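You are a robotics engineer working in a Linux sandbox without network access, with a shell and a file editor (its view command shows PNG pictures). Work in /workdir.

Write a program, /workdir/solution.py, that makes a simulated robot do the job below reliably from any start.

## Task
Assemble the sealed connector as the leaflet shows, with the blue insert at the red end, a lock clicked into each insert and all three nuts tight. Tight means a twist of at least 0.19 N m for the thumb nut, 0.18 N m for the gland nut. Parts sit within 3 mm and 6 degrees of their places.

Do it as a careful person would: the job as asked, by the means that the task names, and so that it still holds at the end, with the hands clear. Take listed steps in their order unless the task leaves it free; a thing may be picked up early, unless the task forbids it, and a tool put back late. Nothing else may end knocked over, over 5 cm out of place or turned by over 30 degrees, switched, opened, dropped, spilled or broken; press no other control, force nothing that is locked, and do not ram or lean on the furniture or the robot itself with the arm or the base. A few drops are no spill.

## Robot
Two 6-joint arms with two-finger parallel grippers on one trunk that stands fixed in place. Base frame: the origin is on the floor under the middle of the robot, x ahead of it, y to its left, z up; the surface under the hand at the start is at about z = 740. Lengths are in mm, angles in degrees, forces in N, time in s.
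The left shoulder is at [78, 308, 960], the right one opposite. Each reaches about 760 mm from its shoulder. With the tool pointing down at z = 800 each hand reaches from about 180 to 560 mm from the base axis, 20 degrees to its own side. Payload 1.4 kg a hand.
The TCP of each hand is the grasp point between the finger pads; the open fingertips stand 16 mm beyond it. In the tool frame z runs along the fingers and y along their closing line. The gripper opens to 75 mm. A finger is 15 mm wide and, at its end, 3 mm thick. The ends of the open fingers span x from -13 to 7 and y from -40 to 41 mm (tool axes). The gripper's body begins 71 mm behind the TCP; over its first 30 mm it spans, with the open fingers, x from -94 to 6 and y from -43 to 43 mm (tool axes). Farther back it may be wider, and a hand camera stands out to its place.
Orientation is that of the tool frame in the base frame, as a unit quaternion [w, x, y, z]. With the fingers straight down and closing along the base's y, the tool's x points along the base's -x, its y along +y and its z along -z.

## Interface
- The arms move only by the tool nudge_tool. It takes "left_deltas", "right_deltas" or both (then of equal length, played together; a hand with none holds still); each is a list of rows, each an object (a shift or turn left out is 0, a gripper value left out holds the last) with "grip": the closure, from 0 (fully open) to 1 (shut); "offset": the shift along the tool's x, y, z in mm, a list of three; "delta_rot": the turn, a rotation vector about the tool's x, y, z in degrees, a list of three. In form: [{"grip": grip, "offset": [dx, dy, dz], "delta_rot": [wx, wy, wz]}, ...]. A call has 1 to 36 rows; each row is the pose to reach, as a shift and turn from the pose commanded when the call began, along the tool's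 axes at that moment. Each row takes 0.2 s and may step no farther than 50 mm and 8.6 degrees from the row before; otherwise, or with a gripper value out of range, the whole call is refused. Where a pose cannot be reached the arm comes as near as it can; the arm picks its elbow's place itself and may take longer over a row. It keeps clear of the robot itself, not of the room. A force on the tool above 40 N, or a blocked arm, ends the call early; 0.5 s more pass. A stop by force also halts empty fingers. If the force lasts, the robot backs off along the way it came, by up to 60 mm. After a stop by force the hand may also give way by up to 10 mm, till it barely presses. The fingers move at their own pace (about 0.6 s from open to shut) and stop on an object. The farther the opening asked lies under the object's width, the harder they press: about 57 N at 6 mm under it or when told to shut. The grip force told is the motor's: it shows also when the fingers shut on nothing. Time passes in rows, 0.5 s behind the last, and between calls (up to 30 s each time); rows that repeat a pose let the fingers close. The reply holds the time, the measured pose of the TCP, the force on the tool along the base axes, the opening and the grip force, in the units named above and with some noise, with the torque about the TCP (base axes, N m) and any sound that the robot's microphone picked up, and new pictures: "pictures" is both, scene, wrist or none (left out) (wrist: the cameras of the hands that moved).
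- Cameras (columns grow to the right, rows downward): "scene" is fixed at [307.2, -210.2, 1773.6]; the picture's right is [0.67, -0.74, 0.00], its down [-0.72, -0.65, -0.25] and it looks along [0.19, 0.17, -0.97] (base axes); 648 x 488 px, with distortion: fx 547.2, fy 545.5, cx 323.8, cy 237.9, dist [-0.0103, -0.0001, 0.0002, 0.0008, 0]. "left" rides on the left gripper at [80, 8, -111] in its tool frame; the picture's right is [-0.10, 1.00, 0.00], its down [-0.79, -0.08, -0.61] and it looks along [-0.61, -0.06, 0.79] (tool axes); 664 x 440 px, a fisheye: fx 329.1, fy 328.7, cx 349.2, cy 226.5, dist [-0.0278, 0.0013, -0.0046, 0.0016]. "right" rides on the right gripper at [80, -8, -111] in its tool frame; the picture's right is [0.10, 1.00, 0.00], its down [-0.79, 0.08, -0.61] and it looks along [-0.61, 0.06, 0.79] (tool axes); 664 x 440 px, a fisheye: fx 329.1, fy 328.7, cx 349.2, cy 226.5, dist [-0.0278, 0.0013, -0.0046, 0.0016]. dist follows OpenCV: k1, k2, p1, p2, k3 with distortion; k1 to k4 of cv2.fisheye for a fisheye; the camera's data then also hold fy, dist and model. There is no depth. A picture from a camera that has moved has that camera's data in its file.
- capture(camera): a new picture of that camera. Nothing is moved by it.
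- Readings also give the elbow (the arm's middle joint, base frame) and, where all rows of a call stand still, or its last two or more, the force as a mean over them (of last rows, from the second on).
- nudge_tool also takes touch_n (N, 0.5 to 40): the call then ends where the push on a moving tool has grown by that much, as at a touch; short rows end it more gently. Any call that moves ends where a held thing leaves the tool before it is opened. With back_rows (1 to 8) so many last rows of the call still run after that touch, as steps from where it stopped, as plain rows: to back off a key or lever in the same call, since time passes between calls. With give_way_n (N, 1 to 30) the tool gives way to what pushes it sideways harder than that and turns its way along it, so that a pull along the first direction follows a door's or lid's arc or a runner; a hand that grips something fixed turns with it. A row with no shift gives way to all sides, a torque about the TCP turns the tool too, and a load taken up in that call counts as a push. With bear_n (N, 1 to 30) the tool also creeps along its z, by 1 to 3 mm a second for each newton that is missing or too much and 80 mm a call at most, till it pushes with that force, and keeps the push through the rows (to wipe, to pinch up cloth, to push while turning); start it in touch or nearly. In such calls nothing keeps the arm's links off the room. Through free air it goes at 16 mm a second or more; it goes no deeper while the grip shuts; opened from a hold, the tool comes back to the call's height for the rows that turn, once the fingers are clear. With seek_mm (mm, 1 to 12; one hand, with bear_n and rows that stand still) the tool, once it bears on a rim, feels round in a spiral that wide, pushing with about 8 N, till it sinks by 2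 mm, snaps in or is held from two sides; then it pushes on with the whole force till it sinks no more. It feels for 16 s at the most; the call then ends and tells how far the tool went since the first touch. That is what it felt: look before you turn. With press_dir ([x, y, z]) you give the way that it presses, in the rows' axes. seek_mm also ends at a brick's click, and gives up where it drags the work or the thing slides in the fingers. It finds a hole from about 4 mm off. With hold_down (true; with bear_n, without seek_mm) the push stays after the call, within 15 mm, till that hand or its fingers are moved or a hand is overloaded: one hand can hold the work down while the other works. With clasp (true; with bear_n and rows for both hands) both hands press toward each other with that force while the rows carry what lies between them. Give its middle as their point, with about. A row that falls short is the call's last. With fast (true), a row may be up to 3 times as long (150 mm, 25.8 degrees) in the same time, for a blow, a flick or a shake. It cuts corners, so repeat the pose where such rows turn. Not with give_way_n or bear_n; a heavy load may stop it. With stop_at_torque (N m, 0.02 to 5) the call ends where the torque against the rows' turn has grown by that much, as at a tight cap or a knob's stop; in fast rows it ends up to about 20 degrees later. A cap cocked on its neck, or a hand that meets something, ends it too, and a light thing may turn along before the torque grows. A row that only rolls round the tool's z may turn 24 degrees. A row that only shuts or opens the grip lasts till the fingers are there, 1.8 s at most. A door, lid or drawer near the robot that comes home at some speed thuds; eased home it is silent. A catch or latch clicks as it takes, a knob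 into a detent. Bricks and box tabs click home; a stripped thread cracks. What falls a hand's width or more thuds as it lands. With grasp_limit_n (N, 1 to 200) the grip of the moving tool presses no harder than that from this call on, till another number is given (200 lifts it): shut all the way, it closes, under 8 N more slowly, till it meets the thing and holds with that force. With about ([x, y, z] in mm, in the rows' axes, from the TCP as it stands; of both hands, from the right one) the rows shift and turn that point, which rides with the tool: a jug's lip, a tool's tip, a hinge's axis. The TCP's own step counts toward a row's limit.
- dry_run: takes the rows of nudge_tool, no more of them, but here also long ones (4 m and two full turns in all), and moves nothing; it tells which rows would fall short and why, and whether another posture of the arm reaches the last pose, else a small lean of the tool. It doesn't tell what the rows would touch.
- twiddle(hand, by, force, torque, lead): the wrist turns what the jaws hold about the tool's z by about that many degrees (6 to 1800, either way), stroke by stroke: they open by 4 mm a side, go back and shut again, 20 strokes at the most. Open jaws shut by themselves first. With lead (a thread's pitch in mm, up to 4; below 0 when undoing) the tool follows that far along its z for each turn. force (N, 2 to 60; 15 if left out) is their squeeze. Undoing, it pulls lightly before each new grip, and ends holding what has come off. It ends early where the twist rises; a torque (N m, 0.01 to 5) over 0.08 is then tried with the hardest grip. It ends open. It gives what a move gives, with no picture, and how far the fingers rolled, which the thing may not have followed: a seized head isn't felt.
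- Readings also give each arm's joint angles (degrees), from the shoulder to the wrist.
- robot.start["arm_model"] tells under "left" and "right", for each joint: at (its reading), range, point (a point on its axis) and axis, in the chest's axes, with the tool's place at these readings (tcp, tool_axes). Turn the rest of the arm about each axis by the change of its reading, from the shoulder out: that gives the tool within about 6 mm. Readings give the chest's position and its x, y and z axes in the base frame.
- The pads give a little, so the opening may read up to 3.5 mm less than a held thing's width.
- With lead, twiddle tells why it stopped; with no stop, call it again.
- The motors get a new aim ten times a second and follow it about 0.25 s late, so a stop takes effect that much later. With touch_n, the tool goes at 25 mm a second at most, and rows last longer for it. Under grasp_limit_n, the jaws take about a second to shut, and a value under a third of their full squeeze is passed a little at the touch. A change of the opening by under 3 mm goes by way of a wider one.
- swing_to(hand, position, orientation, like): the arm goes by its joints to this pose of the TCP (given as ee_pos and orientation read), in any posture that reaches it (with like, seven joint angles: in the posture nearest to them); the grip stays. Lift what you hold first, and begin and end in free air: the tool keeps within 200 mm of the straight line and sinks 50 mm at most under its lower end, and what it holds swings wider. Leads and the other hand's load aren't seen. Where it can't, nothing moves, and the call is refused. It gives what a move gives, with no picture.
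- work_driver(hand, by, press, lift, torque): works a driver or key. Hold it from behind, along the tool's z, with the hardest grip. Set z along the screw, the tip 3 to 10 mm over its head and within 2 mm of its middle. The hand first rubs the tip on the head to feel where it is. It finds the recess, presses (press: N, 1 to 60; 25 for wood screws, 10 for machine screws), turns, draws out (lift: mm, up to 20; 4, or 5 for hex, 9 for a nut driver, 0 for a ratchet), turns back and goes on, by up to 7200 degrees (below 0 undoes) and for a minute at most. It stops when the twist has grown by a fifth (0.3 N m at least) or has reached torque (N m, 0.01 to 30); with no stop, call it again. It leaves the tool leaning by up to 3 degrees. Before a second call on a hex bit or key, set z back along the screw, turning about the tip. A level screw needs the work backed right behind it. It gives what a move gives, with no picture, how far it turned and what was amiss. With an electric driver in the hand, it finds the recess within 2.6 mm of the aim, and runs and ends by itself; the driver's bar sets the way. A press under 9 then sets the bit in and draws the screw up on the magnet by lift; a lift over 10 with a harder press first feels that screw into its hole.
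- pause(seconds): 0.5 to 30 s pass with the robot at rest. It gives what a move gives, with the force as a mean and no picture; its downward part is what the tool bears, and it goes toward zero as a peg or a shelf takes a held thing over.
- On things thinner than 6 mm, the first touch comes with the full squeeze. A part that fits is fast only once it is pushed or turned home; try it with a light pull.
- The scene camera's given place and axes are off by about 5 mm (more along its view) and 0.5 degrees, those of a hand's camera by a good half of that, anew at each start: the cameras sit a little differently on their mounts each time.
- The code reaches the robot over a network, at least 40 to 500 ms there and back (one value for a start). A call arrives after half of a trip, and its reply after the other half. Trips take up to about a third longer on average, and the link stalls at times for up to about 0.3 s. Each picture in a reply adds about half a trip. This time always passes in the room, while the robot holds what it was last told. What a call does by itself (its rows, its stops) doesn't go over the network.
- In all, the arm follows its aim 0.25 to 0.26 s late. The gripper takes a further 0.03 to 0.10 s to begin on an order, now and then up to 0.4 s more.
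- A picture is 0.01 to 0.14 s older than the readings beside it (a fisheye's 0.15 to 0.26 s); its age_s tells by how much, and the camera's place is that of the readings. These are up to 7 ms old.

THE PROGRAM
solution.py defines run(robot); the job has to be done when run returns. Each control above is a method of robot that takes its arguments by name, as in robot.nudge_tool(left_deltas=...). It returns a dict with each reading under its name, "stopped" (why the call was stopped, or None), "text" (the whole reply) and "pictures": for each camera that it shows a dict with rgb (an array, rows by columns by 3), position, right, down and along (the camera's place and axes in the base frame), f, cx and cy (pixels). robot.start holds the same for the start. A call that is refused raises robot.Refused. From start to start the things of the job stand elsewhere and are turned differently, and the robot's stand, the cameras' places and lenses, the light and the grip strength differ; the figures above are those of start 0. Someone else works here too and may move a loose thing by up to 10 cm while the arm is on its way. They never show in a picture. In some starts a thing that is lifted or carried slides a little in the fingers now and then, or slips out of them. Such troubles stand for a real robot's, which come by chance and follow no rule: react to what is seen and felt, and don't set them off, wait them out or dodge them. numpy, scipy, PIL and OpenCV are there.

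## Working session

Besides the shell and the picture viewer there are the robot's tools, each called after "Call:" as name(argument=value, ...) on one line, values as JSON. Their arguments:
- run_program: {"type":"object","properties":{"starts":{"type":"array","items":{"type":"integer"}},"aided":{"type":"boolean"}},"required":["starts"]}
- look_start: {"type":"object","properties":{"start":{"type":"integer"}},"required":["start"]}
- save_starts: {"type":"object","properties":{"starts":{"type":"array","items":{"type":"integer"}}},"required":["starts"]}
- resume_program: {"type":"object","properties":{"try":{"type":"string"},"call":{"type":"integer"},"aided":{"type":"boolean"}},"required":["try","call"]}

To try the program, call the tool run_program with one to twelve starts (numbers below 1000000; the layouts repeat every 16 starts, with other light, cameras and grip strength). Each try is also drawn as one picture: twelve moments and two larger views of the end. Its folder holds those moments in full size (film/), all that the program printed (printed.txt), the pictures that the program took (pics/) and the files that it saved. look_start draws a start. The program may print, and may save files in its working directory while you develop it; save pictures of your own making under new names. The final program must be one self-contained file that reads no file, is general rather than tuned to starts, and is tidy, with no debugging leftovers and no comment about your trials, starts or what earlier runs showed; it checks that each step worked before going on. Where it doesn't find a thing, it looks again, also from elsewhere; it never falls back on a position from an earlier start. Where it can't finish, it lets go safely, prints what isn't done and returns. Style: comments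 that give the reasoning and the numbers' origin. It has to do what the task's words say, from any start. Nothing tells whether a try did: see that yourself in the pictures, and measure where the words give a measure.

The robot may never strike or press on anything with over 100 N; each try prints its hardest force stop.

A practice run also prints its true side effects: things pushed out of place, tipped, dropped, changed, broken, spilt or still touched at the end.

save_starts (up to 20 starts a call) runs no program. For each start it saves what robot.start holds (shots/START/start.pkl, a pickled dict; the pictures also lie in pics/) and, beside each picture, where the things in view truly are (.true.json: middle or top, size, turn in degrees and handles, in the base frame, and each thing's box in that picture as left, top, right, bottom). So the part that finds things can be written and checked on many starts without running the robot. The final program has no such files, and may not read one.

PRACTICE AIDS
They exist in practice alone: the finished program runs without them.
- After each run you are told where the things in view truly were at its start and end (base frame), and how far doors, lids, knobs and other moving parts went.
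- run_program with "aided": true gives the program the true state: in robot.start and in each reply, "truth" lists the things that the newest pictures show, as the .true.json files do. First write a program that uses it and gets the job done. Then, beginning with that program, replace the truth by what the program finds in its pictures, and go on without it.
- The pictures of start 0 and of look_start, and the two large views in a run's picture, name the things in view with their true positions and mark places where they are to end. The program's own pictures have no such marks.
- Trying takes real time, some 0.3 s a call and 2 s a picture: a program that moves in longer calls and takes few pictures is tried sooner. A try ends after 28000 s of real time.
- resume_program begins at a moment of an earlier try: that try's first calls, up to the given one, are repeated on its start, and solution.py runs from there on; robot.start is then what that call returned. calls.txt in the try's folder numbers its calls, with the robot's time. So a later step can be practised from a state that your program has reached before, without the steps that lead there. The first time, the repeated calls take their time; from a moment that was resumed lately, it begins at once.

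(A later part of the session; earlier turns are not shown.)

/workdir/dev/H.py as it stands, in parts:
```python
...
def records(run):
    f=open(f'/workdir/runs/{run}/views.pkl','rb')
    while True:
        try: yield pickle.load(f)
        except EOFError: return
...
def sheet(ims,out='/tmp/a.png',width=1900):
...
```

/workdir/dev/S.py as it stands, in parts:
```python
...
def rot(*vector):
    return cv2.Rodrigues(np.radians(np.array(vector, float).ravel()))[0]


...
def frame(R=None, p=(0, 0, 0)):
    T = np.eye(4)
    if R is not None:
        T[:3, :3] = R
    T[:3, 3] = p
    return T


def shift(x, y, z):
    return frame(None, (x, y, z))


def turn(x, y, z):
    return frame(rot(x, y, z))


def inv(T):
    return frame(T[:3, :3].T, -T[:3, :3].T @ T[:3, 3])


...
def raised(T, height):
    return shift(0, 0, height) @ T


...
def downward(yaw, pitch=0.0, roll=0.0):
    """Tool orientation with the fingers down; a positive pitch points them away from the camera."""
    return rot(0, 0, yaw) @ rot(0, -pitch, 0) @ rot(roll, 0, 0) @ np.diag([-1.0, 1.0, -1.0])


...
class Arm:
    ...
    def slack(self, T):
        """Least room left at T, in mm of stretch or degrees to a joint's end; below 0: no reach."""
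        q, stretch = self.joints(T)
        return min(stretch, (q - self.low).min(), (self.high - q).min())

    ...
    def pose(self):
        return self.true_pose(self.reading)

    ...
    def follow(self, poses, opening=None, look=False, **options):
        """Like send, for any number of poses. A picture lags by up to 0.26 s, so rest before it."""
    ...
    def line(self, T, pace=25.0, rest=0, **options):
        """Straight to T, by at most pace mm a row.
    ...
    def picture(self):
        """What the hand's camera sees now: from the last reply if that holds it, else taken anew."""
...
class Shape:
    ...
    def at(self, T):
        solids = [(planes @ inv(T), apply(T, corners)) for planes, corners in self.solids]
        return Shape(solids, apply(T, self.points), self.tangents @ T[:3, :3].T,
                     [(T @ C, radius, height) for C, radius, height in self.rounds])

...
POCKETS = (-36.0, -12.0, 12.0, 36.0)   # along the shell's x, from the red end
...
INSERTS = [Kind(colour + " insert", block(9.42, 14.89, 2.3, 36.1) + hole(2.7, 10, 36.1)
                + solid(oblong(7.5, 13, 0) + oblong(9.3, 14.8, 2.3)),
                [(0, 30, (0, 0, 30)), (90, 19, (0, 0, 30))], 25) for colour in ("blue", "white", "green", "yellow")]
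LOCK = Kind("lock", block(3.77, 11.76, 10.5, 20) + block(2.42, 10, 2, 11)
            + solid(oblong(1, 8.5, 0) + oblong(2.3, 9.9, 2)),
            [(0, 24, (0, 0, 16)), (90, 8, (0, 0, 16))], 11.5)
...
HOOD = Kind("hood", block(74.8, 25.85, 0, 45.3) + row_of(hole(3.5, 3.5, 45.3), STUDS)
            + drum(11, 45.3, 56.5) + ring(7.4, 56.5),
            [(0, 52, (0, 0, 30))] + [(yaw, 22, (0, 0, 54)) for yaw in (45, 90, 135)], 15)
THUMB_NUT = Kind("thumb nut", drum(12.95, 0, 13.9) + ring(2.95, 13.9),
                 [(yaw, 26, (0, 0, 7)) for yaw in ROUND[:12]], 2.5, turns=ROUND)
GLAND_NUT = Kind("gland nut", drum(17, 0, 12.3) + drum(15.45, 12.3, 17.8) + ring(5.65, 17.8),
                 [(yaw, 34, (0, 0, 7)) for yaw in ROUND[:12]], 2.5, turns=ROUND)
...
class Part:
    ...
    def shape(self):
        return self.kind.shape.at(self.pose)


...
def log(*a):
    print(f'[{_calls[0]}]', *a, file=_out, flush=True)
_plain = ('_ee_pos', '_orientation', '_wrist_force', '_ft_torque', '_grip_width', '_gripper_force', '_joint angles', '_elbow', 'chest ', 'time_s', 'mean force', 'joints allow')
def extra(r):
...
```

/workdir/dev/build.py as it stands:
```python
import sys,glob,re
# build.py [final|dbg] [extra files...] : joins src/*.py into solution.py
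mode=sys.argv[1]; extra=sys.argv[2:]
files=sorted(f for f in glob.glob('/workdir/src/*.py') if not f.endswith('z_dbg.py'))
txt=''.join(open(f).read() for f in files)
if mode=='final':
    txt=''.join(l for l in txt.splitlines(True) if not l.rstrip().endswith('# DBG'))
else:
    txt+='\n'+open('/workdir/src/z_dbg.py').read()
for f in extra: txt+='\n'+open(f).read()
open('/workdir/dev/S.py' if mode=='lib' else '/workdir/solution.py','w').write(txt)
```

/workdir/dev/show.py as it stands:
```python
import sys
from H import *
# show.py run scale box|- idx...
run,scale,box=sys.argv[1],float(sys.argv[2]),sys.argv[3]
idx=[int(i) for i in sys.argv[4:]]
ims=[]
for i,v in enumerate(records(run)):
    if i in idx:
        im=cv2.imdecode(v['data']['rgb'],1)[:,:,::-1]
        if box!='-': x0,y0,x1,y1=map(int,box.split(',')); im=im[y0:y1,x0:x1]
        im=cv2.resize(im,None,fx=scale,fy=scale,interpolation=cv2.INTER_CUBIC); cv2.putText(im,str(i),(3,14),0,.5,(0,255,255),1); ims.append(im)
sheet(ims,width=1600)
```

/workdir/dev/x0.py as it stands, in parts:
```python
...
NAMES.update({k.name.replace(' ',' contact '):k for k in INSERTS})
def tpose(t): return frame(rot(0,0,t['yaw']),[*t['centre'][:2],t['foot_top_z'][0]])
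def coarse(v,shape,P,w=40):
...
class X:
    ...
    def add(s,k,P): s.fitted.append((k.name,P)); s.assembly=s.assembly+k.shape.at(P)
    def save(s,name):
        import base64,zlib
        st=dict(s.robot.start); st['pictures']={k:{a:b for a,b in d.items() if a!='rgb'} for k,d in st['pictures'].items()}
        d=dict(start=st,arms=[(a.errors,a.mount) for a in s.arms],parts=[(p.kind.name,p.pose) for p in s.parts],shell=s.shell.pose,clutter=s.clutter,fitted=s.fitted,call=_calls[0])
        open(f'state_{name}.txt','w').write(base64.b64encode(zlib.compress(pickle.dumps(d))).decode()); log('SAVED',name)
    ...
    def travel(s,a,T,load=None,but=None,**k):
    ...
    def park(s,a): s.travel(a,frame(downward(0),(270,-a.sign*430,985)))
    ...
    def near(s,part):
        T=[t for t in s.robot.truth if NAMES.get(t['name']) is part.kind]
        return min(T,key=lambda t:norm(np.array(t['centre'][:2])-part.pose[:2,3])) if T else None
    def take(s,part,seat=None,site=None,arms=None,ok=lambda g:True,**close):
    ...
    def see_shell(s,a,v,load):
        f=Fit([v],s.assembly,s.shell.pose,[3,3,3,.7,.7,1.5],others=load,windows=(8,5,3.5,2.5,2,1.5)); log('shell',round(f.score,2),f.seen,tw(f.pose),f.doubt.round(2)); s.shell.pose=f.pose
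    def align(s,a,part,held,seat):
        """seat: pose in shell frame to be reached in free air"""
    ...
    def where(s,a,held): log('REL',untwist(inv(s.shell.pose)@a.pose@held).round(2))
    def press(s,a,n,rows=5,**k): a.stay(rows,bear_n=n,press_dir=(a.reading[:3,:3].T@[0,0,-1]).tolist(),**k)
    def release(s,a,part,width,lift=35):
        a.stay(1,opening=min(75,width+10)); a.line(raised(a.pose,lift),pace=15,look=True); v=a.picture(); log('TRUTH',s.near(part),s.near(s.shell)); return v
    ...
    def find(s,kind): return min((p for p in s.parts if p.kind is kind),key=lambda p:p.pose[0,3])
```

View /tmp/a.png

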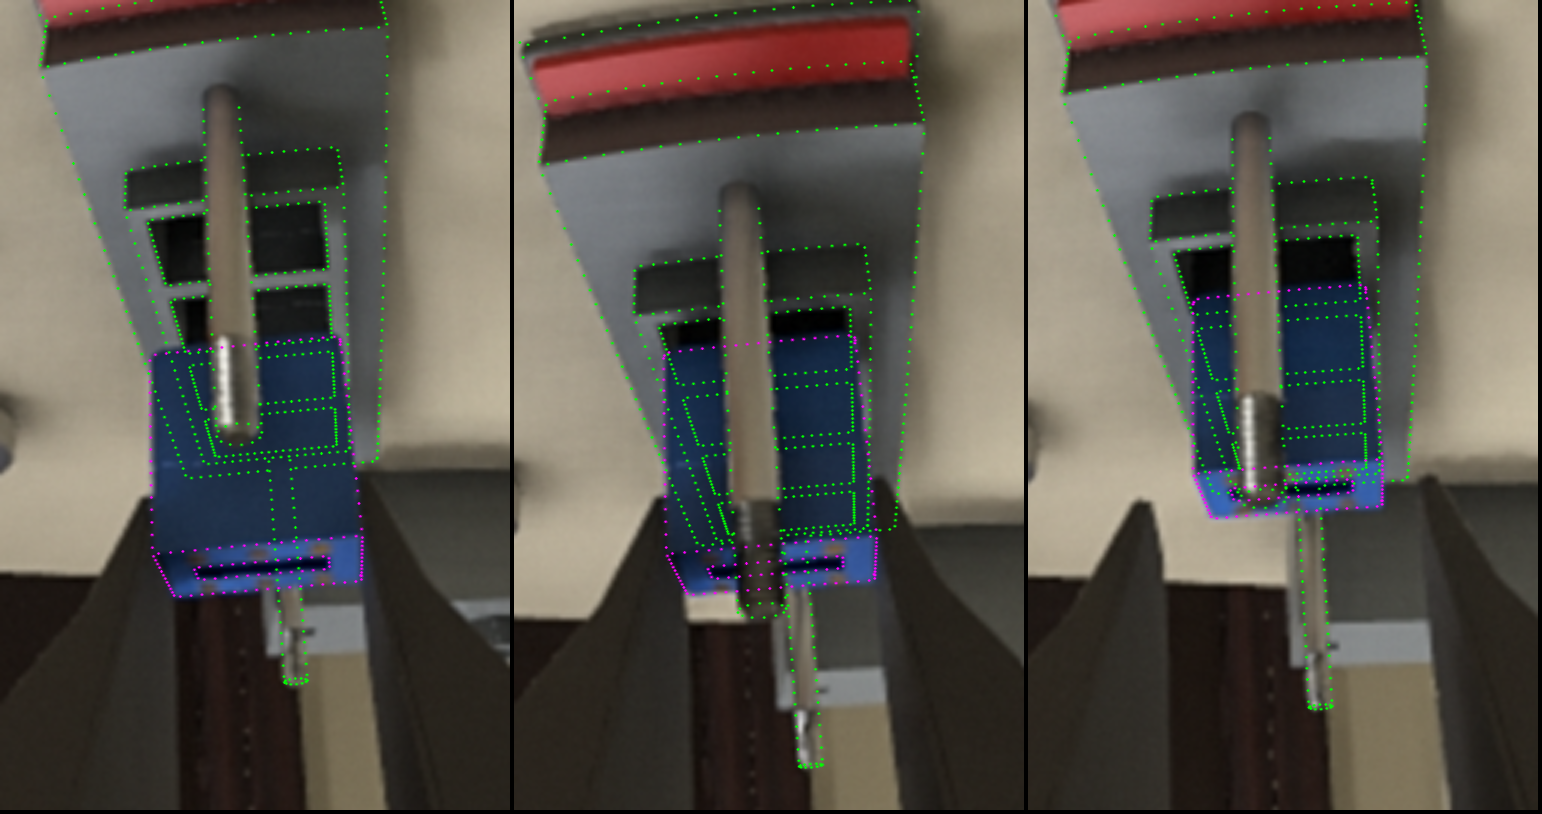

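```bash
cd /workdir && cat > dev/mk.sh <<'E'
#!/bin/bash
# mk.sh exp.py [state file]
cd /workdir
if [ -n "$2" ]; then echo "STATE='$(cat $2)'" > /tmp/state.py; else echo "STATE=None" > /tmp/state.py; fi
python3 dev/build.py dbg dev/x0.py /tmp/state.py $1
E
chmod +x dev/mk.sh
cat > dev/x1.py <<'E'
def run(robot):
    x=X(robot,STATE)
    for k,px in zip(INSERTS,POCKETS):
        p=x.find(k); seat=shift(px,0,6)
        a,held,t=x.take(p,seat,ok=lambda g:g.width==30)
        held=x.align(a,p,held,shift(px,0,29)@turn(0,0,t)); x.where(a,held)
        x.press(a,12,3,seek_mm=4,look=True); x.where(a,held); v=a.picture(); x.see_shell(a,v,k.shape.at(v.hand@held)); x.where(a,held)
        x.press(a,25,8); x.where(a,held)
        v=x.release(a,p,30); x.parts.remove(p)
        tr=x.near(p); x.add(k,shift(px,0,tr['foot_top_z'][0]-740))
    x.save('ins')
E
dev/mk.sh dev/x1.py runs/007_start7/state_shell.txt; grep -n "SAVED" runs/007_start7/out.txt; sed -n 20,24p runs/007_start7/calls.txt | cut -c1-200
```

```text
21:[10] SAVED survey
42:[22] SAVED shell
20 45.7 s nudge_tool
21 46.9 s nudge_tool
22 48.9 s nudge_tool
23 53.6 s nudge_tool
24 58.3 s nudge_tool
```

Call:
resume_program(try="007_start7", call=22, aided=true)

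```text
start 7: the program ran to its end; ended at 258 s after 69 calls; force stops 0; side effects: none; picture: runs/008_start7/film.png
truly, at the start (base frame, mm): connector shell middle [480.0, -15.0, 780.0], turned -90.0 degrees; blue contact insert middle [559.0, 34.0, 758.0], turned -78.0 degrees; white contact insert middle [531.0, 121.0, 758.0], turned 69.0 degrees; green contact insert middle [554.0, 172.0, 758.0], turned 38.0 degrees; yellow contact insert middle [368.0, 108.0, 758.0], turned -13.0 degrees; gasket middle [294.0, -8.0, 749.0], turned 107.0 degrees; connector hood middle [553.0, -192.0, 768.0], turned -168.0 degrees; insert lock middle [290.0, 124.0, 750.0], turned 140.0 degrees; insert lock middle [440.0, 128.0, 750.0], turned 110.0 degrees; insert lock middle [440.0, 222.0, 757.0], turned 3.0 degrees; insert lock middle [630.0, 175.0, 750.0], turned -122.0 degrees; thumb nut middle [381.0, -155.0, 747.0], turned -85.0 degrees; thumb nut middle [305.0, -144.0, 747.0], turned -140.0 degrees; gland nut middle [291.0, -241.0, 749.0], turned 149.0 degrees; gasket rest middle [353.0, -15.0, 746.0], turned -90.0 degrees; clothes peg middle [350.0, 430.0, 745.0], turned -10.0 degrees
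truly, at the end (base frame, mm): connector shell middle [449.0, -81.0, 780.0], turned -69.0 degrees; blue contact insert middle [435.0, -43.0, 779.0], turned -69.0 degrees; white contact insert middle [440.0, -67.0, 784.0], turned -68.0 degrees; green contact insert middle [455.0, -92.0, 774.0], turned -69.0 degrees; yellow contact insert middle [464.0, -114.0, 774.0], turned 111.0 degrees; gasket middle [294.0, -8.0, 749.0], turned 107.0 degrees; connector hood middle [553.0, -192.0, 768.0], turned -168.0 degrees; insert lock middle [290.0, 124.0, 750.0], turned 140.0 degrees; insert lock middle [440.0, 128.0, 750.0], turned 110.0 degrees; insert lock middle [440.0, 222.0, 757.0], turned 3.0 degrees; insert lock middle [630.0, 175.0, 750.0], turned -122.0 degrees; thumb nut middle [381.0, -155.0, 747.0], turned -85.0 degrees; thumb nut middle [305.0, -144.0, 747.0], turned -140.0 degrees; gland nut middle [291.0, -241.0, 749.0], turned 149.0 degrees; gasket rest middle [353.0, -15.0, 746.0], turned -90.0 degrees; clothes peg middle [350.0, 430.0, 745.0], turned -10.0 degrees
```

```bash
cd /workdir && grep -E "TAKE|OFF|REL|bear_n|TRUTH|MOVED" runs/008_start7/out.txt | sed -E "s/'press_dir': \[[^]]*\]//; s/'size': [^]]*\], //g; s/'name': //g" | cut -c1-420
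```

```text
[22] TAKE blue insert left 4.0 35 30 0
[31] OFF [-0.56  0.29 23.71  0.29  0.03  0.22]
[32] OFF [-0.4   1.36 -0.48  0.1   0.55 -0.15]
[33] OFF [-1.28  0.53 -3.23  0.26  0.22 -0.01]
[34] OFF [-0.16  0.1   0.03  0.21  0.37  0.05]
[34] REL [-36.16   0.1   29.03   0.21   0.37   0.05]
[35] l 3 at [433.8 -42.  805. ] err [ 2.9 -3.1 -5.7 -3.1 -0.9 -0.7] F [-1.4  1.3  8.3] w 29.2 {'bear_n': 12, , 'seek_mm': 4} the left tool went since the first touch: [0.5, -0.7, -0.4]
[35] REL [-30.04   1.54  23.59  -0.02  -2.88  -0.68]
[35] REL [-31.88   1.15  25.68  -0.46  -3.27  -0.39]
[36] l 8 at [440.5 -52.  801. ] err [ 6.7 -9.9 -3.9 -3.  -1.4 -0. ] F [-4.7  5.2 20.7] w 29.2 {'bear_n': 25, } 
[36] REL [-17.98   4.26  22.15  -0.13  -6.6   -0.41]
[38] TRUTH {'blue contact insert', 'centre': [440.0, -48.0, 776.0], 'yaw': -70.0, 'tilt': 48, 'foot_top_z': [757.0, 795.0]} {'connector shell', 'centre': [453.0, -87.0, 780.0], 'yaw': -71.0, 'tilt': 0, 'foot_top_z': [740.0, 821.0]}
[38] TAKE white insert left 3.5 20 30 0
[47] OFF [ 3.77  1.76 20.61  2.25  0.03  1.17]
[48] OFF [ 7.62  1.31  0.66  0.86 -1.41 -1.66]
[49] OFF [ 0.8   0.86 -0.48  0.24 -0.22 -0.72]
[50] OFF [ 1.4  -1.   -0.52  0.25 -0.69  1.22]
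[51] REL [-11.48  -0.36  28.8   -0.33  -0.04   0.51]
[52] l 3 at [439.  -66.6 809.9] err [-1.7 -1.7 -3.6 -0.5 -1.1  0.1] F [-0.1 -0.4  8.4] w 29.2 {'bear_n': 12, , 'seek_mm': 4} the left tool went since the first touch: [0.2, 0.1, -0.1]
[52] REL [-9.76 -1.76 25.13  0.5  -0.86  0.59]
[52] REL [-10.12  -0.57  25.83  -0.02  -1.58   0.7 ]
[53] l 8 at [438.4 -66.7 806.2] err [-0.6 -0.1 -3.6  0.1 -0.1  0.1] F [-1.9  1.6 21.8] w 29.2 {'bear_n': 25, } 
[53] REL [-10.15  -1.01  22.2    0.06  -1.53   0.81]
[55] TRUTH {'white contact insert', 'centre': [440.0, -67.0, 784.0], 'yaw': -69.0, 'tilt': 0, 'foot_top_z': [766.0, 802.0]} {'connector shell', 'centre': [451.0, -81.0, 780.0], 'yaw': -70.0, 'tilt': 0, 'foot_top_z': [740.0, 821.0]}
[55] TAKE green insert left 3.1 30 30 0
[64] OFF [ 1.72 -0.81 20.83  0.03 -2.52  0.15]
[65] OFF [-3.43  1.46  1.2   0.42  2.34 -0.05]
[66] OFF [-0.88  0.74 -3.04  0.59  0.72 -0.47]
[67] OFF [ 1.2  -1.23 -0.83  0.23 -0.1  -0.38]
[68] REL [12.02 -0.59 28.4   0.12 -0.   -0.24]
[69] l 3 at [452.8 -85.9 805.8] err [ 4.5  1.5 -5.6 -3.5  0.1 -0.1] F [-0.3  0.7  8.4] w 29.6 {'bear_n': 12, , 'seek_mm': 4} the left tool went since the first touch: [2.2, 1.1, -1.1]
[69] REL [14.32  3.49 23.1  -1.1  -3.23 -0.44]
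[69] REL [12.    3.41 25.59 -0.45 -3.78 -0.39]
[70] l 8 at [450.8 -87.5 801.5] err [-2.  -1.5 -4.3 -1.1  0.8 -0.3] F [-1.6  4.1 21.8] w 29.6 {'bear_n': 25, } 
[70] REL [13.29  0.36 21.25 -1.62 -4.53 -0.67]
[72] TRUTH {'green contact insert', 'centre': [455.0, -92.0, 774.0], 'yaw': -69.0, 'tilt': 51, 'foot_top_z': [751.0, 797.0]} {'connector shell', 'centre': [449.0, -81.0, 780.0], 'yaw': -69.0, 'tilt': 0, 'foot_top_z': [740.0, 821.0]}
[72] TAKE yellow insert right 3.4 20 30 180
[83] OFF [ 3.11  0.76 22.34  0.37 -1.1   1.24]
[84] OFF [ 0.5   0.8  -0.99  1.42 -0.55  0.12]
[85] OFF [-1.18  0.91 -1.52  0.46  0.53 -0.13]
[86] OFF [-0.21  0.63  0.07  0.68 -0.31 -0.1 ]
[87] REL [  35.18   -0.34   28.94   -0.47   -0.07 -179.79]
[88] r 3 at [ 461.1 -116.2  808.4] err [ 1.5 -1.4 -6.2  0.5 -0.   0.5] F [-0.2 -0.6  8.4] w 29.2 {'bear_n': 12, , 'seek_mm': 4} the right tool went since the first touch: [0.0, 0.4, 0.0]
[88] REL [  36.65    0.74   22.76   -1.21    0.21 -179.3 ]
[88] REL [  33.27    0.69   20.48   -2.39    0.13 -179.23]
[89] r 8 at [ 460.4 -116.3  805.3] err [-0.8 -0.1 -3.1  0.3  0.5 -0.8] F [-0.7 -0.5 22.4] w 29.2 {'bear_n': 25, } 
[89] REL [ 32.8   -0.34  17.38   3.1    0.4  179.89]
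[91] TRUTH {'yellow contact insert', 'centre': [464.0, -114.0, 774.0], 'yaw': 111.0, 'tilt': 46, 'foot_top_z': [751.0, 797.0]} {'connector shell', 'centre': [449.0, -81.0, 780.0], 'yaw': -69.0, 'tilt': 0, 'foot_top_z': [740.0, 821.0]}
```

```bash
cd /workdir/dev && sed -n '1,46p' ../runs/008_start7/out.txt | sed -E "s/'press_dir': \[[^]]*\]//" | cut -c1-250 | tail -24; python3 show.py 008_start7 2.2 250,60,440,330 5 6 7 30 31
```

```text
[32] OFF [-0.4   1.36 -0.48  0.1   0.55 -0.15]
[33] l 3 at [430.3 -37.5 807.7] err [-0.4  1.  -2.8  0.3 -0.  -0.2] F [ 0.5 -0.5 -0.6] w 29.2  
[33] view 4
[33] inhand 0.86 109 shift [-0.36  0.07  0.4 ] [-0.2 -0.3 -0. ] y 0.13 [0.31 0.18 0.49 0.73 0.56 0.59]
[33] shell 0.7 320 [445.1 -78.7 741.7  -0.6  -0.7 -69.8] [0.09 0.2  0.19 0.15 0.11 0.07]
[33] OFF [-1.28  0.53 -3.23  0.26  0.22 -0.01]
[34] l 3 at [430.9 -39.  810.7] err [ 0.5 -0.4 -0.2  0.   0.  -0. ] F [ 0.1 -0.1 -0.8] w 29.2  
[34] view 5
[34] inhand 0.74 110 shift [ 0.28  0.05 -0.29] [-0.3  0.3  0. ] y 0.18 [0.43 0.18 0.6  0.71 0.6  0.62]
[34] shell 0.71 327 [445.5 -78.8 741.6  -0.6  -0.7 -69.8] [0.09 0.19 0.2  0.16 0.11 0.07]
[34] OFF [-0.16  0.1   0.03  0.21  0.37  0.05]
[34] REL [-36.16   0.1   29.03   0.21   0.37   0.05]
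[35] l 3 at [433.8 -42.  805. ] err [ 2.9 -3.1 -5.7 -3.1 -0.9 -0.7] F [-1.4  1.3  8.3] w 29.2 {'bear_n': 12, , 'seek_mm': 4} the left tool went since the first touch: [0.5, -0.7, -0.4]
[35] REL [-30.04   1.54  23.59  -0.02  -2.88  -0.68]
[35] view 6
[35] shell 0.62 332 [446.5 -80.2 739.3  -0.   -0.7 -70. ] [0.08 0.17 0.16 0.15 0.11 0.07]
[35] REL [-31.88   1.15  25.68  -0.46  -3.27  -0.39]
[36] l 8 at [440.5 -52.  801. ] err [ 6.7 -9.9 -3.9 -3.  -1.4 -0. ] F [-4.7  5.2 20.7] w 29.2 {'bear_n': 25, } 
[36] REL [-17.98   4.26  22.15  -0.13  -6.6   -0.41]
[37] l 1 at [429.2 -33.3 777.7] err [-11.3  18.6 -23.4   5.1   2.8   1.1] F [-1.8  2.2  6.9] w 40.4  
[38] l 4 at [428.4 -32.7 810.6] err [-0.8  0.6 -2.1  0.4  0.1 -0. ] F [ 1.   0.5 -0.4] w 40.4  
[38] view 7
[38] TRUTH {'name': 'blue contact insert', 'centre': [440.0, -48.0, 776.0], 'size': [19.0, 30.0, 36.0], 'yaw': -70.0, 'tilt': 48, 'foot_top_z': [757.0, 795.0]} {'name': 'connector shell', 'centre': [453.0, -87.0, 780.0], 'size': [176.0, 56.0, 81.0], 
[38] TAKE white insert left 3.5 20 30 0
```

View /tmp/a.png

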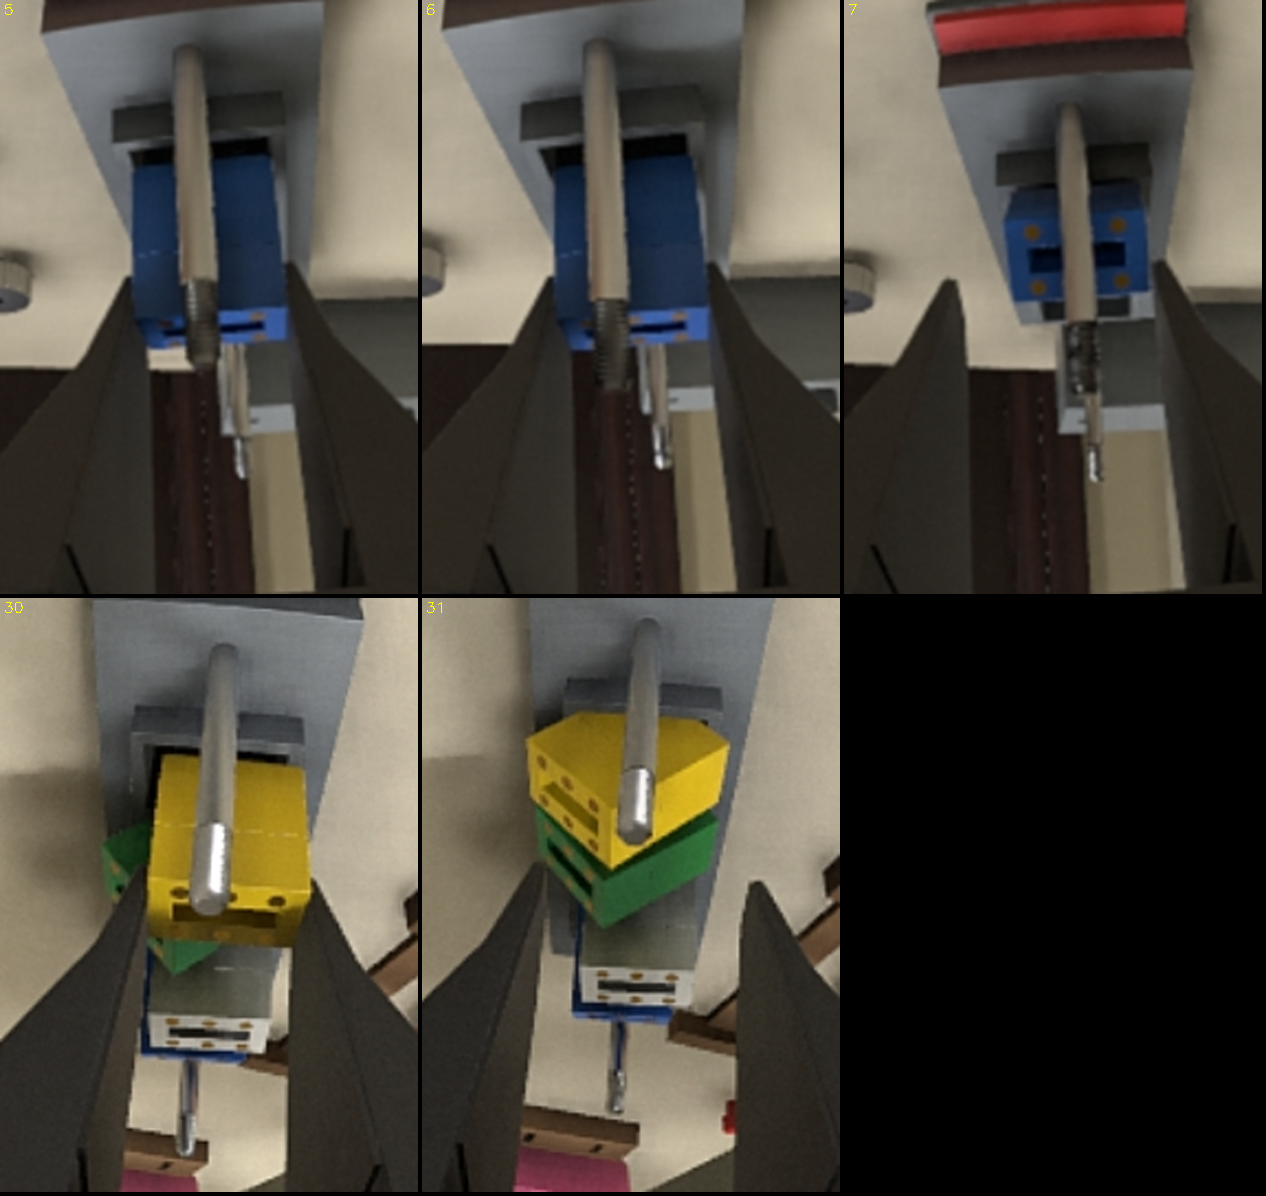

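```bash
cd /workdir/dev && python3 - <<'E'
from H import *
R=list(records('008_start7')); ims=[]
for i,box in((31,(290,100,390,215)),(len(R)-6,(270,60,400,220))):
    im=cv2.imdecode(R[i]['data']['rgb'],1)[box[1]:box[3],box[0]:box[2],::-1]
    im=(255*(im/255.)**.7).astype(np.uint8)
    ims.append(cv2.resize(im,None,fx=5,fy=5,interpolation=cv2.INTER_CUBIC))
sheet(ims)
E
ls ../runs/008_start7/film
```

```text
00_0s.png
01_15s.png
02_38s.png
03_49s.png
04_70s.png
05_93s.png
06_111s.png
07_124s.png
08_164s.png
09_195s.png
10_230s.png
11_258s.png
```

View /tmp/a.png

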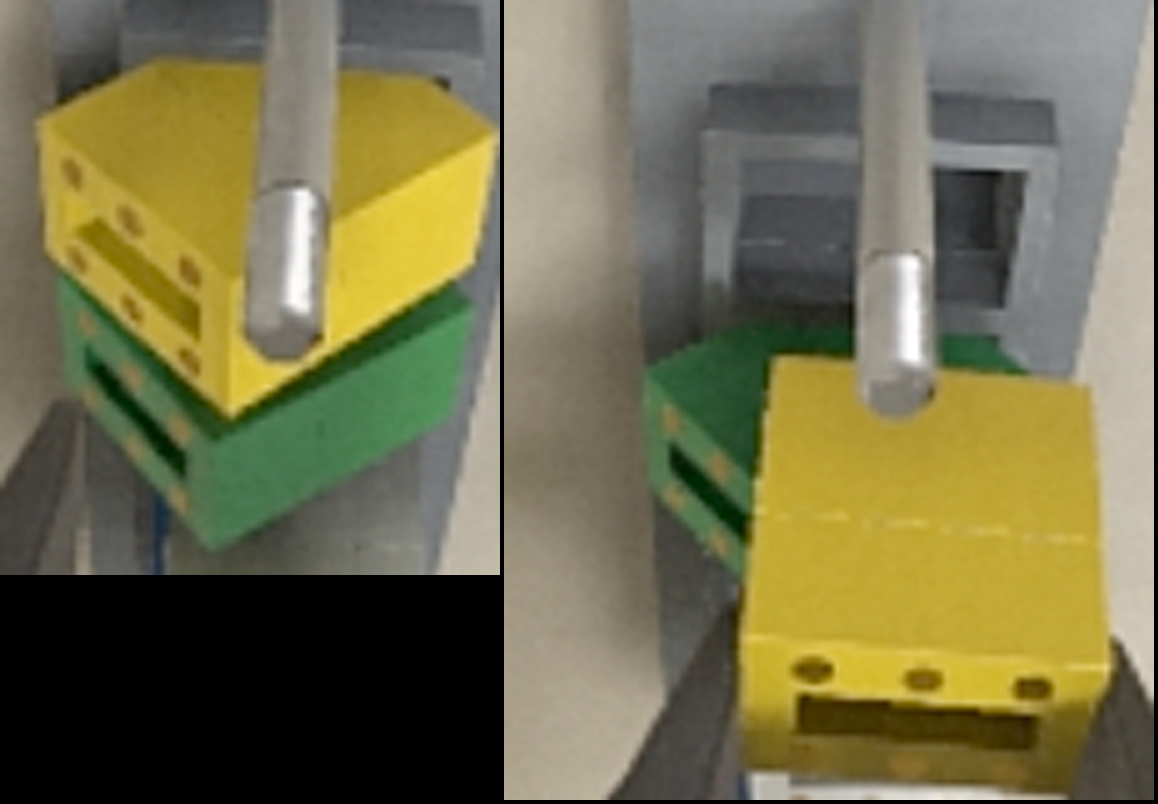

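```bash
cd /workdir/dev && python3 - <<'E'
from H import *
R=list(records('008_start7')); ims=[]
for i in (1,17,18,25):
    box=(285,125,400,185)
    im=cv2.imdecode(R[i]['data']['rgb'],1)[box[1]:box[3],box[0]:box[2],::-1]
    im=(255*(im/255.)**.7).astype(np.uint8)
    ims.append(cv2.resize(im,None,fx=6,fy=6,interpolation=cv2.INTER_CUBIC))
sheet(ims,width=1400)
E
```

```text
(no output)
```

View /tmp/a.png

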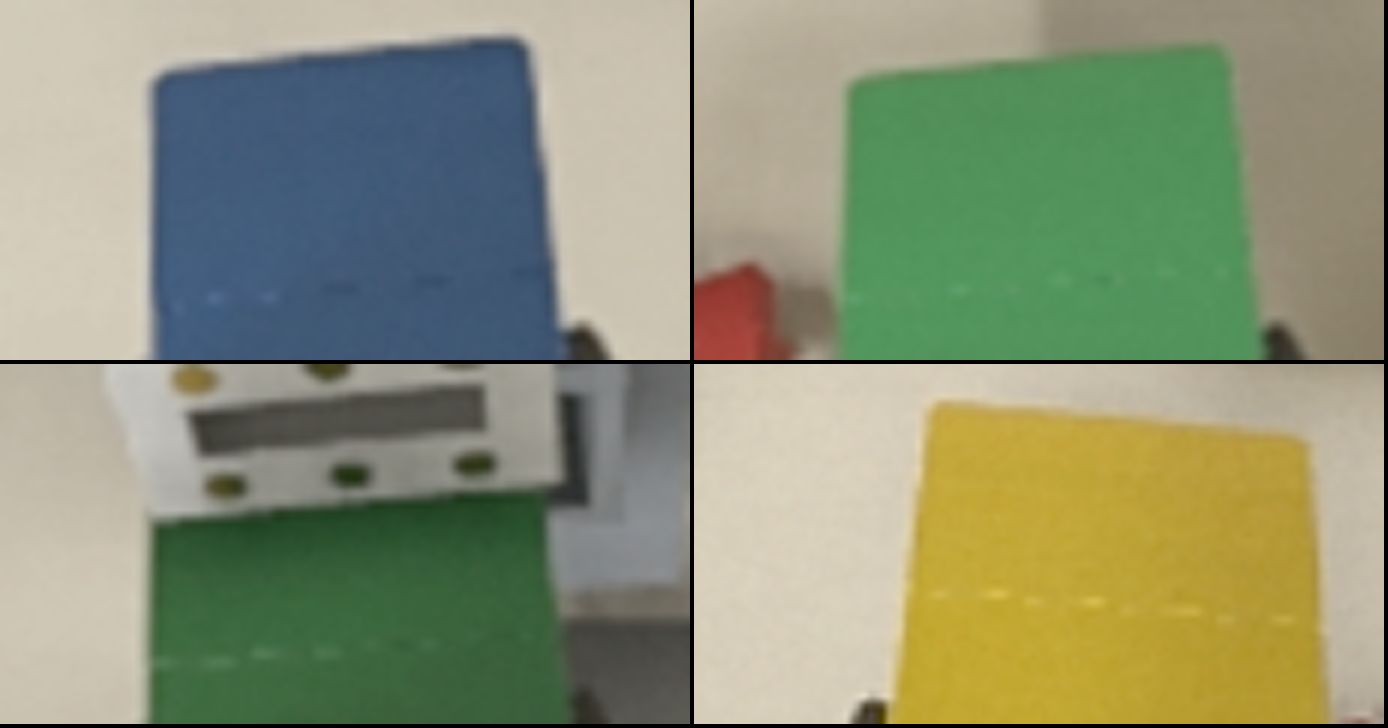

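```bash
cd /workdir && cat > dev/x2.py <<'E'
def run(robot):
    x=X(robot,STATE)
    rec=[]
    for k,a in ((INSERTS[3],x.L),(LOCK,x.L),(THUMB_NUT,x.R),(GLAND_NUT,x.R),(HOOD,x.R)):
        p=x.find(k); home=p.pose.copy(); b=x.R if a is x.L else x.L
        a,held,t=x.take(p,site=p.pose,arms=[a],ok=lambda g:abs(g.pitch)<=25)
        home=p.pose.copy()
        for tilt,vt in((80,60),(35,80)):
            P=frame(rot(a.sign*tilt,0,0)@downward(0),(400,-a.sign*60,950))
            x.travel(a,P,load=k.shape.at(held),but=p); a.line(P)
            c=(a.pose@held)[:3,3]
            best=[]
            for yaw in range(-90,91,15):
                d=rot(-a.sign*vt,0,0)@[0,0,-1.]; R=rot(-a.sign*vt,0,0)@rot(0,0,yaw)@rot(0,25,0)@downward(0); R=R
                Q=frame(R,c-d*(175 if k is not HOOD else 210)-R@b.mount[:3,3]); best.append((min(b.slack(Q),20)-abs(yaw)/100,len(best),Q))
            Q=max(best)[2]; log('view slack',max(best)[0])
            x.travel(b,Q,look=True); b.picture()
            b.line(shift(0,-b.sign*60,0)@b.pose)
        x.park(b)
        x.travel(a,raised(home,8)@inv(held),load=k.shape.at(held),but=p); a.line(raised(home,8)@inv(held))
        # press it on the table to learn the stiffness
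        T=a.pose
        for dz in (8,12,16,20,24,28,20,12,8):
            a.follow([raised(T,-dz)]*4); r=a.reply
            rec.append(dict(side=a.side,aim=a.aim,reading=a.reading,force=a.force,torque=r[a.side+'_ft_torque'],dz=dz,kind=k.name))
        x.release(a,p,a.opening)
    pickle.dump(rec,open('stiff.pkl','wb'))
E
dev/mk.sh dev/x2.py runs/007_start7/state_shell.txt
```

```text
(no output)
```

Call:
resume_program(try="007_start7", call=22, aided=true)

```text
start 7: the program ran to its end; ended at 348 s after 150 calls; force stops 6, the hardest at 59 N; side effects: none; picture: runs/009_start7/film.png
truly, at the start (base frame, mm): connector shell middle [480.0, -15.0, 780.0], turned -90.0 degrees; blue contact insert middle [559.0, 34.0, 758.0], turned -78.0 degrees; white contact insert middle [531.0, 121.0, 758.0], turned 69.0 degrees; green contact insert middle [554.0, 172.0, 758.0], turned 38.0 degrees; yellow contact insert middle [368.0, 108.0, 758.0], turned -13.0 degrees; gasket middle [294.0, -8.0, 749.0], turned 107.0 degrees; connector hood middle [553.0, -192.0, 768.0], turned -168.0 degrees; insert lock middle [290.0, 124.0, 750.0], turned 140.0 degrees; insert lock middle [440.0, 128.0, 750.0], turned 110.0 degrees; insert lock middle [440.0, 222.0, 757.0], turned 3.0 degrees; insert lock middle [630.0, 175.0, 750.0], turned -122.0 degrees; thumb nut middle [381.0, -155.0, 747.0], turned -85.0 degrees; thumb nut middle [305.0, -144.0, 747.0], turned -140.0 degrees; gland nut middle [291.0, -241.0, 749.0], turned 149.0 degrees; gasket rest middle [353.0, -15.0, 746.0], turned -90.0 degrees; clothes peg middle [350.0, 430.0, 745.0], turned -10.0 degrees
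truly, at the end (base frame, mm): connector shell middle [443.0, -77.0, 780.0], turned -70.0 degrees; blue contact insert middle [559.0, 34.0, 758.0], turned -78.0 degrees; white contact insert middle [531.0, 121.0, 758.0], turned 69.0 degrees; green contact insert middle [554.0, 172.0, 758.0], turned 38.0 degrees; yellow contact insert middle [370.0, 109.0, 758.0], turned -13.0 degrees; gasket middle [294.0, -8.0, 749.0], turned 107.0 degrees; connector hood middle [554.0, -188.0, 768.0], turned -167.0 degrees; insert lock middle [289.0, 123.0, 750.0], turned 139.0 degrees; insert lock middle [440.0, 128.0, 750.0], turned 110.0 degrees; insert lock middle [440.0, 222.0, 757.0], turned 3.0 degrees; insert lock middle [630.0, 175.0, 750.0], turned -122.0 degrees; thumb nut middle [381.0, -155.0, 747.0], turned -85.0 degrees; thumb nut middle [304.0, -146.0, 747.0], turned -139.0 degrees; gland nut middle [281.0, -240.0, 749.0], turned 151.0 degrees; clothes peg middle [350.0, 430.0, 745.0], turned -10.0 degrees; gasket rest middle [353.0, -15.0, 746.0], turned -90.0 degrees
```

```bash
cd /workdir/dev && grep -E "TAKE|stopped|slack|view|inhand" ../runs/009_start7/out.txt | cut -c1-300 | grep -vE "^\[[0-9]+\] view [0-9]" | head -40; python3 show.py 009_start7 0.6 - 2 3 7 8 12 13 17 18 22 23
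```

```text
[22] TAKE yellow insert left 1.3 10 30 0
[29] inhand 0.95 110 shift [-1.06  0.9   0.5 ] [ 0.1  0.7 -0.1] y 0.01 [0.3  0.15 0.54 0.51 0.44 0.58]
[31] view slack 19.1
[36] view slack 19.55
[52] TAKE lock left 1.1 5 24 0
[58] inhand 0.79 64 shift [-0.9  -0.09  1.65] [ 0.1  1.1 -0. ] y 0.09 [0.73 0.18 1.22 0.88 0.97 0.75]
[61] view slack 19.1
[66] view slack 19.55
[77] l 4 at [287.7 123.  765.5] err [-0.5 -1.6 16.9  0.4  0.8 -0.1] F [ 0.5 -0.6 16.8] w 22.8  stops so far: 1, the hardest at 46 N | stopped in row 2 (left hand): the force on the tool passed its limit at 46 N (the readings are from after the stop); the commanded pose is now the measured one
[82] TAKE thumb nut right 1.1 5 26 0
[89] inhand 0.57 60 shift [-0.72 -0.14  0.31] [-0.1 -0.   0. ] y -0.07 [0.96 0.19 1.25 0.8  1.25 1.  ]
[92] view slack 19.1
[97] view slack 19.55
[108] r 4 at [ 306.7 -143.8  756.9] err [ 0.3 -0.3 19.4 -0.6  0.6 -0.2] F [ 0.5  1.3 18.1] w 24.8  stops so far: 2, the hardest at 49 N | stopped in row 2 (right hand): the force on the tool passed its limit at 49 N (the readings are from after the stop); the commanded pose is now the measured one
[109] r 4 at [ 304.3 -143.9  756.8] err [-2.1 -0.5 11.3 -0.6  0.8 -0. ] F [ 1.1  1.2 40.3] w 24.8  stops so far: 3, the hardest at 49 N | stopped in row 3 (right hand): the force on the tool passed its limit at 42 N (the readings are from after the stop); the commanded pose is now the measured one
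[113] TAKE gland nut right 1.2 0 34 0
[119] inhand 0.76 150 shift [-0.39  0.45  0.16] [ 0.5  1.9 -0. ] y 0.05 [0.25 0.08 0.4  0.58 0.58 1.  ]
[121] view slack 19.1
[126] view slack 19.55
[136] r 4 at [ 287.4 -238.8  755.2] err [-4.3  0.7 15.3  0.6  2.   0.2] F [ 1.4 -1.  17.7] w 32.8  stops so far: 4, the hardest at 52 N | stopped in row 2 (right hand): the force on the tool passed its limit at 52 N (the readings are from after the stop); the commanded pose is now the measured one
[137] r 4 at [ 285.4 -239.1  755.4] err [-6.3  0.4 19.5  0.5  2.3  0.2] F [ 1.7 -1.  14.5] w 32.8  stops so far: 5, the hardest at 59 N | stopped in row 2 (right hand): the force on the tool passed its limit at 59 N (the readings are from after the stop); the commanded pose is now the measured one
[138] r 4 at [ 280.8 -239.2  755.9] err [-10.9   0.3  12.    0.5   3.4   0.3] F [-0.2 -1.2 10.8] w 32.8  stops so far: 6, the hardest at 59 N | stopped in row 2 (right hand): the force on the tool passed its limit at 47 N (the readings are from after the stop); the commanded pose is now the measured
[142] TAKE hood right 2.1 20 52 0
[148] inhand 0.87 275 shift [-0.35  0.65 -0.09] [0.2 0.  0.2] y -0.1 [0.05 0.05 0.09 0.18 0.06 0.06]
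[151] view slack 19.1
[156] view slack 19.55
```

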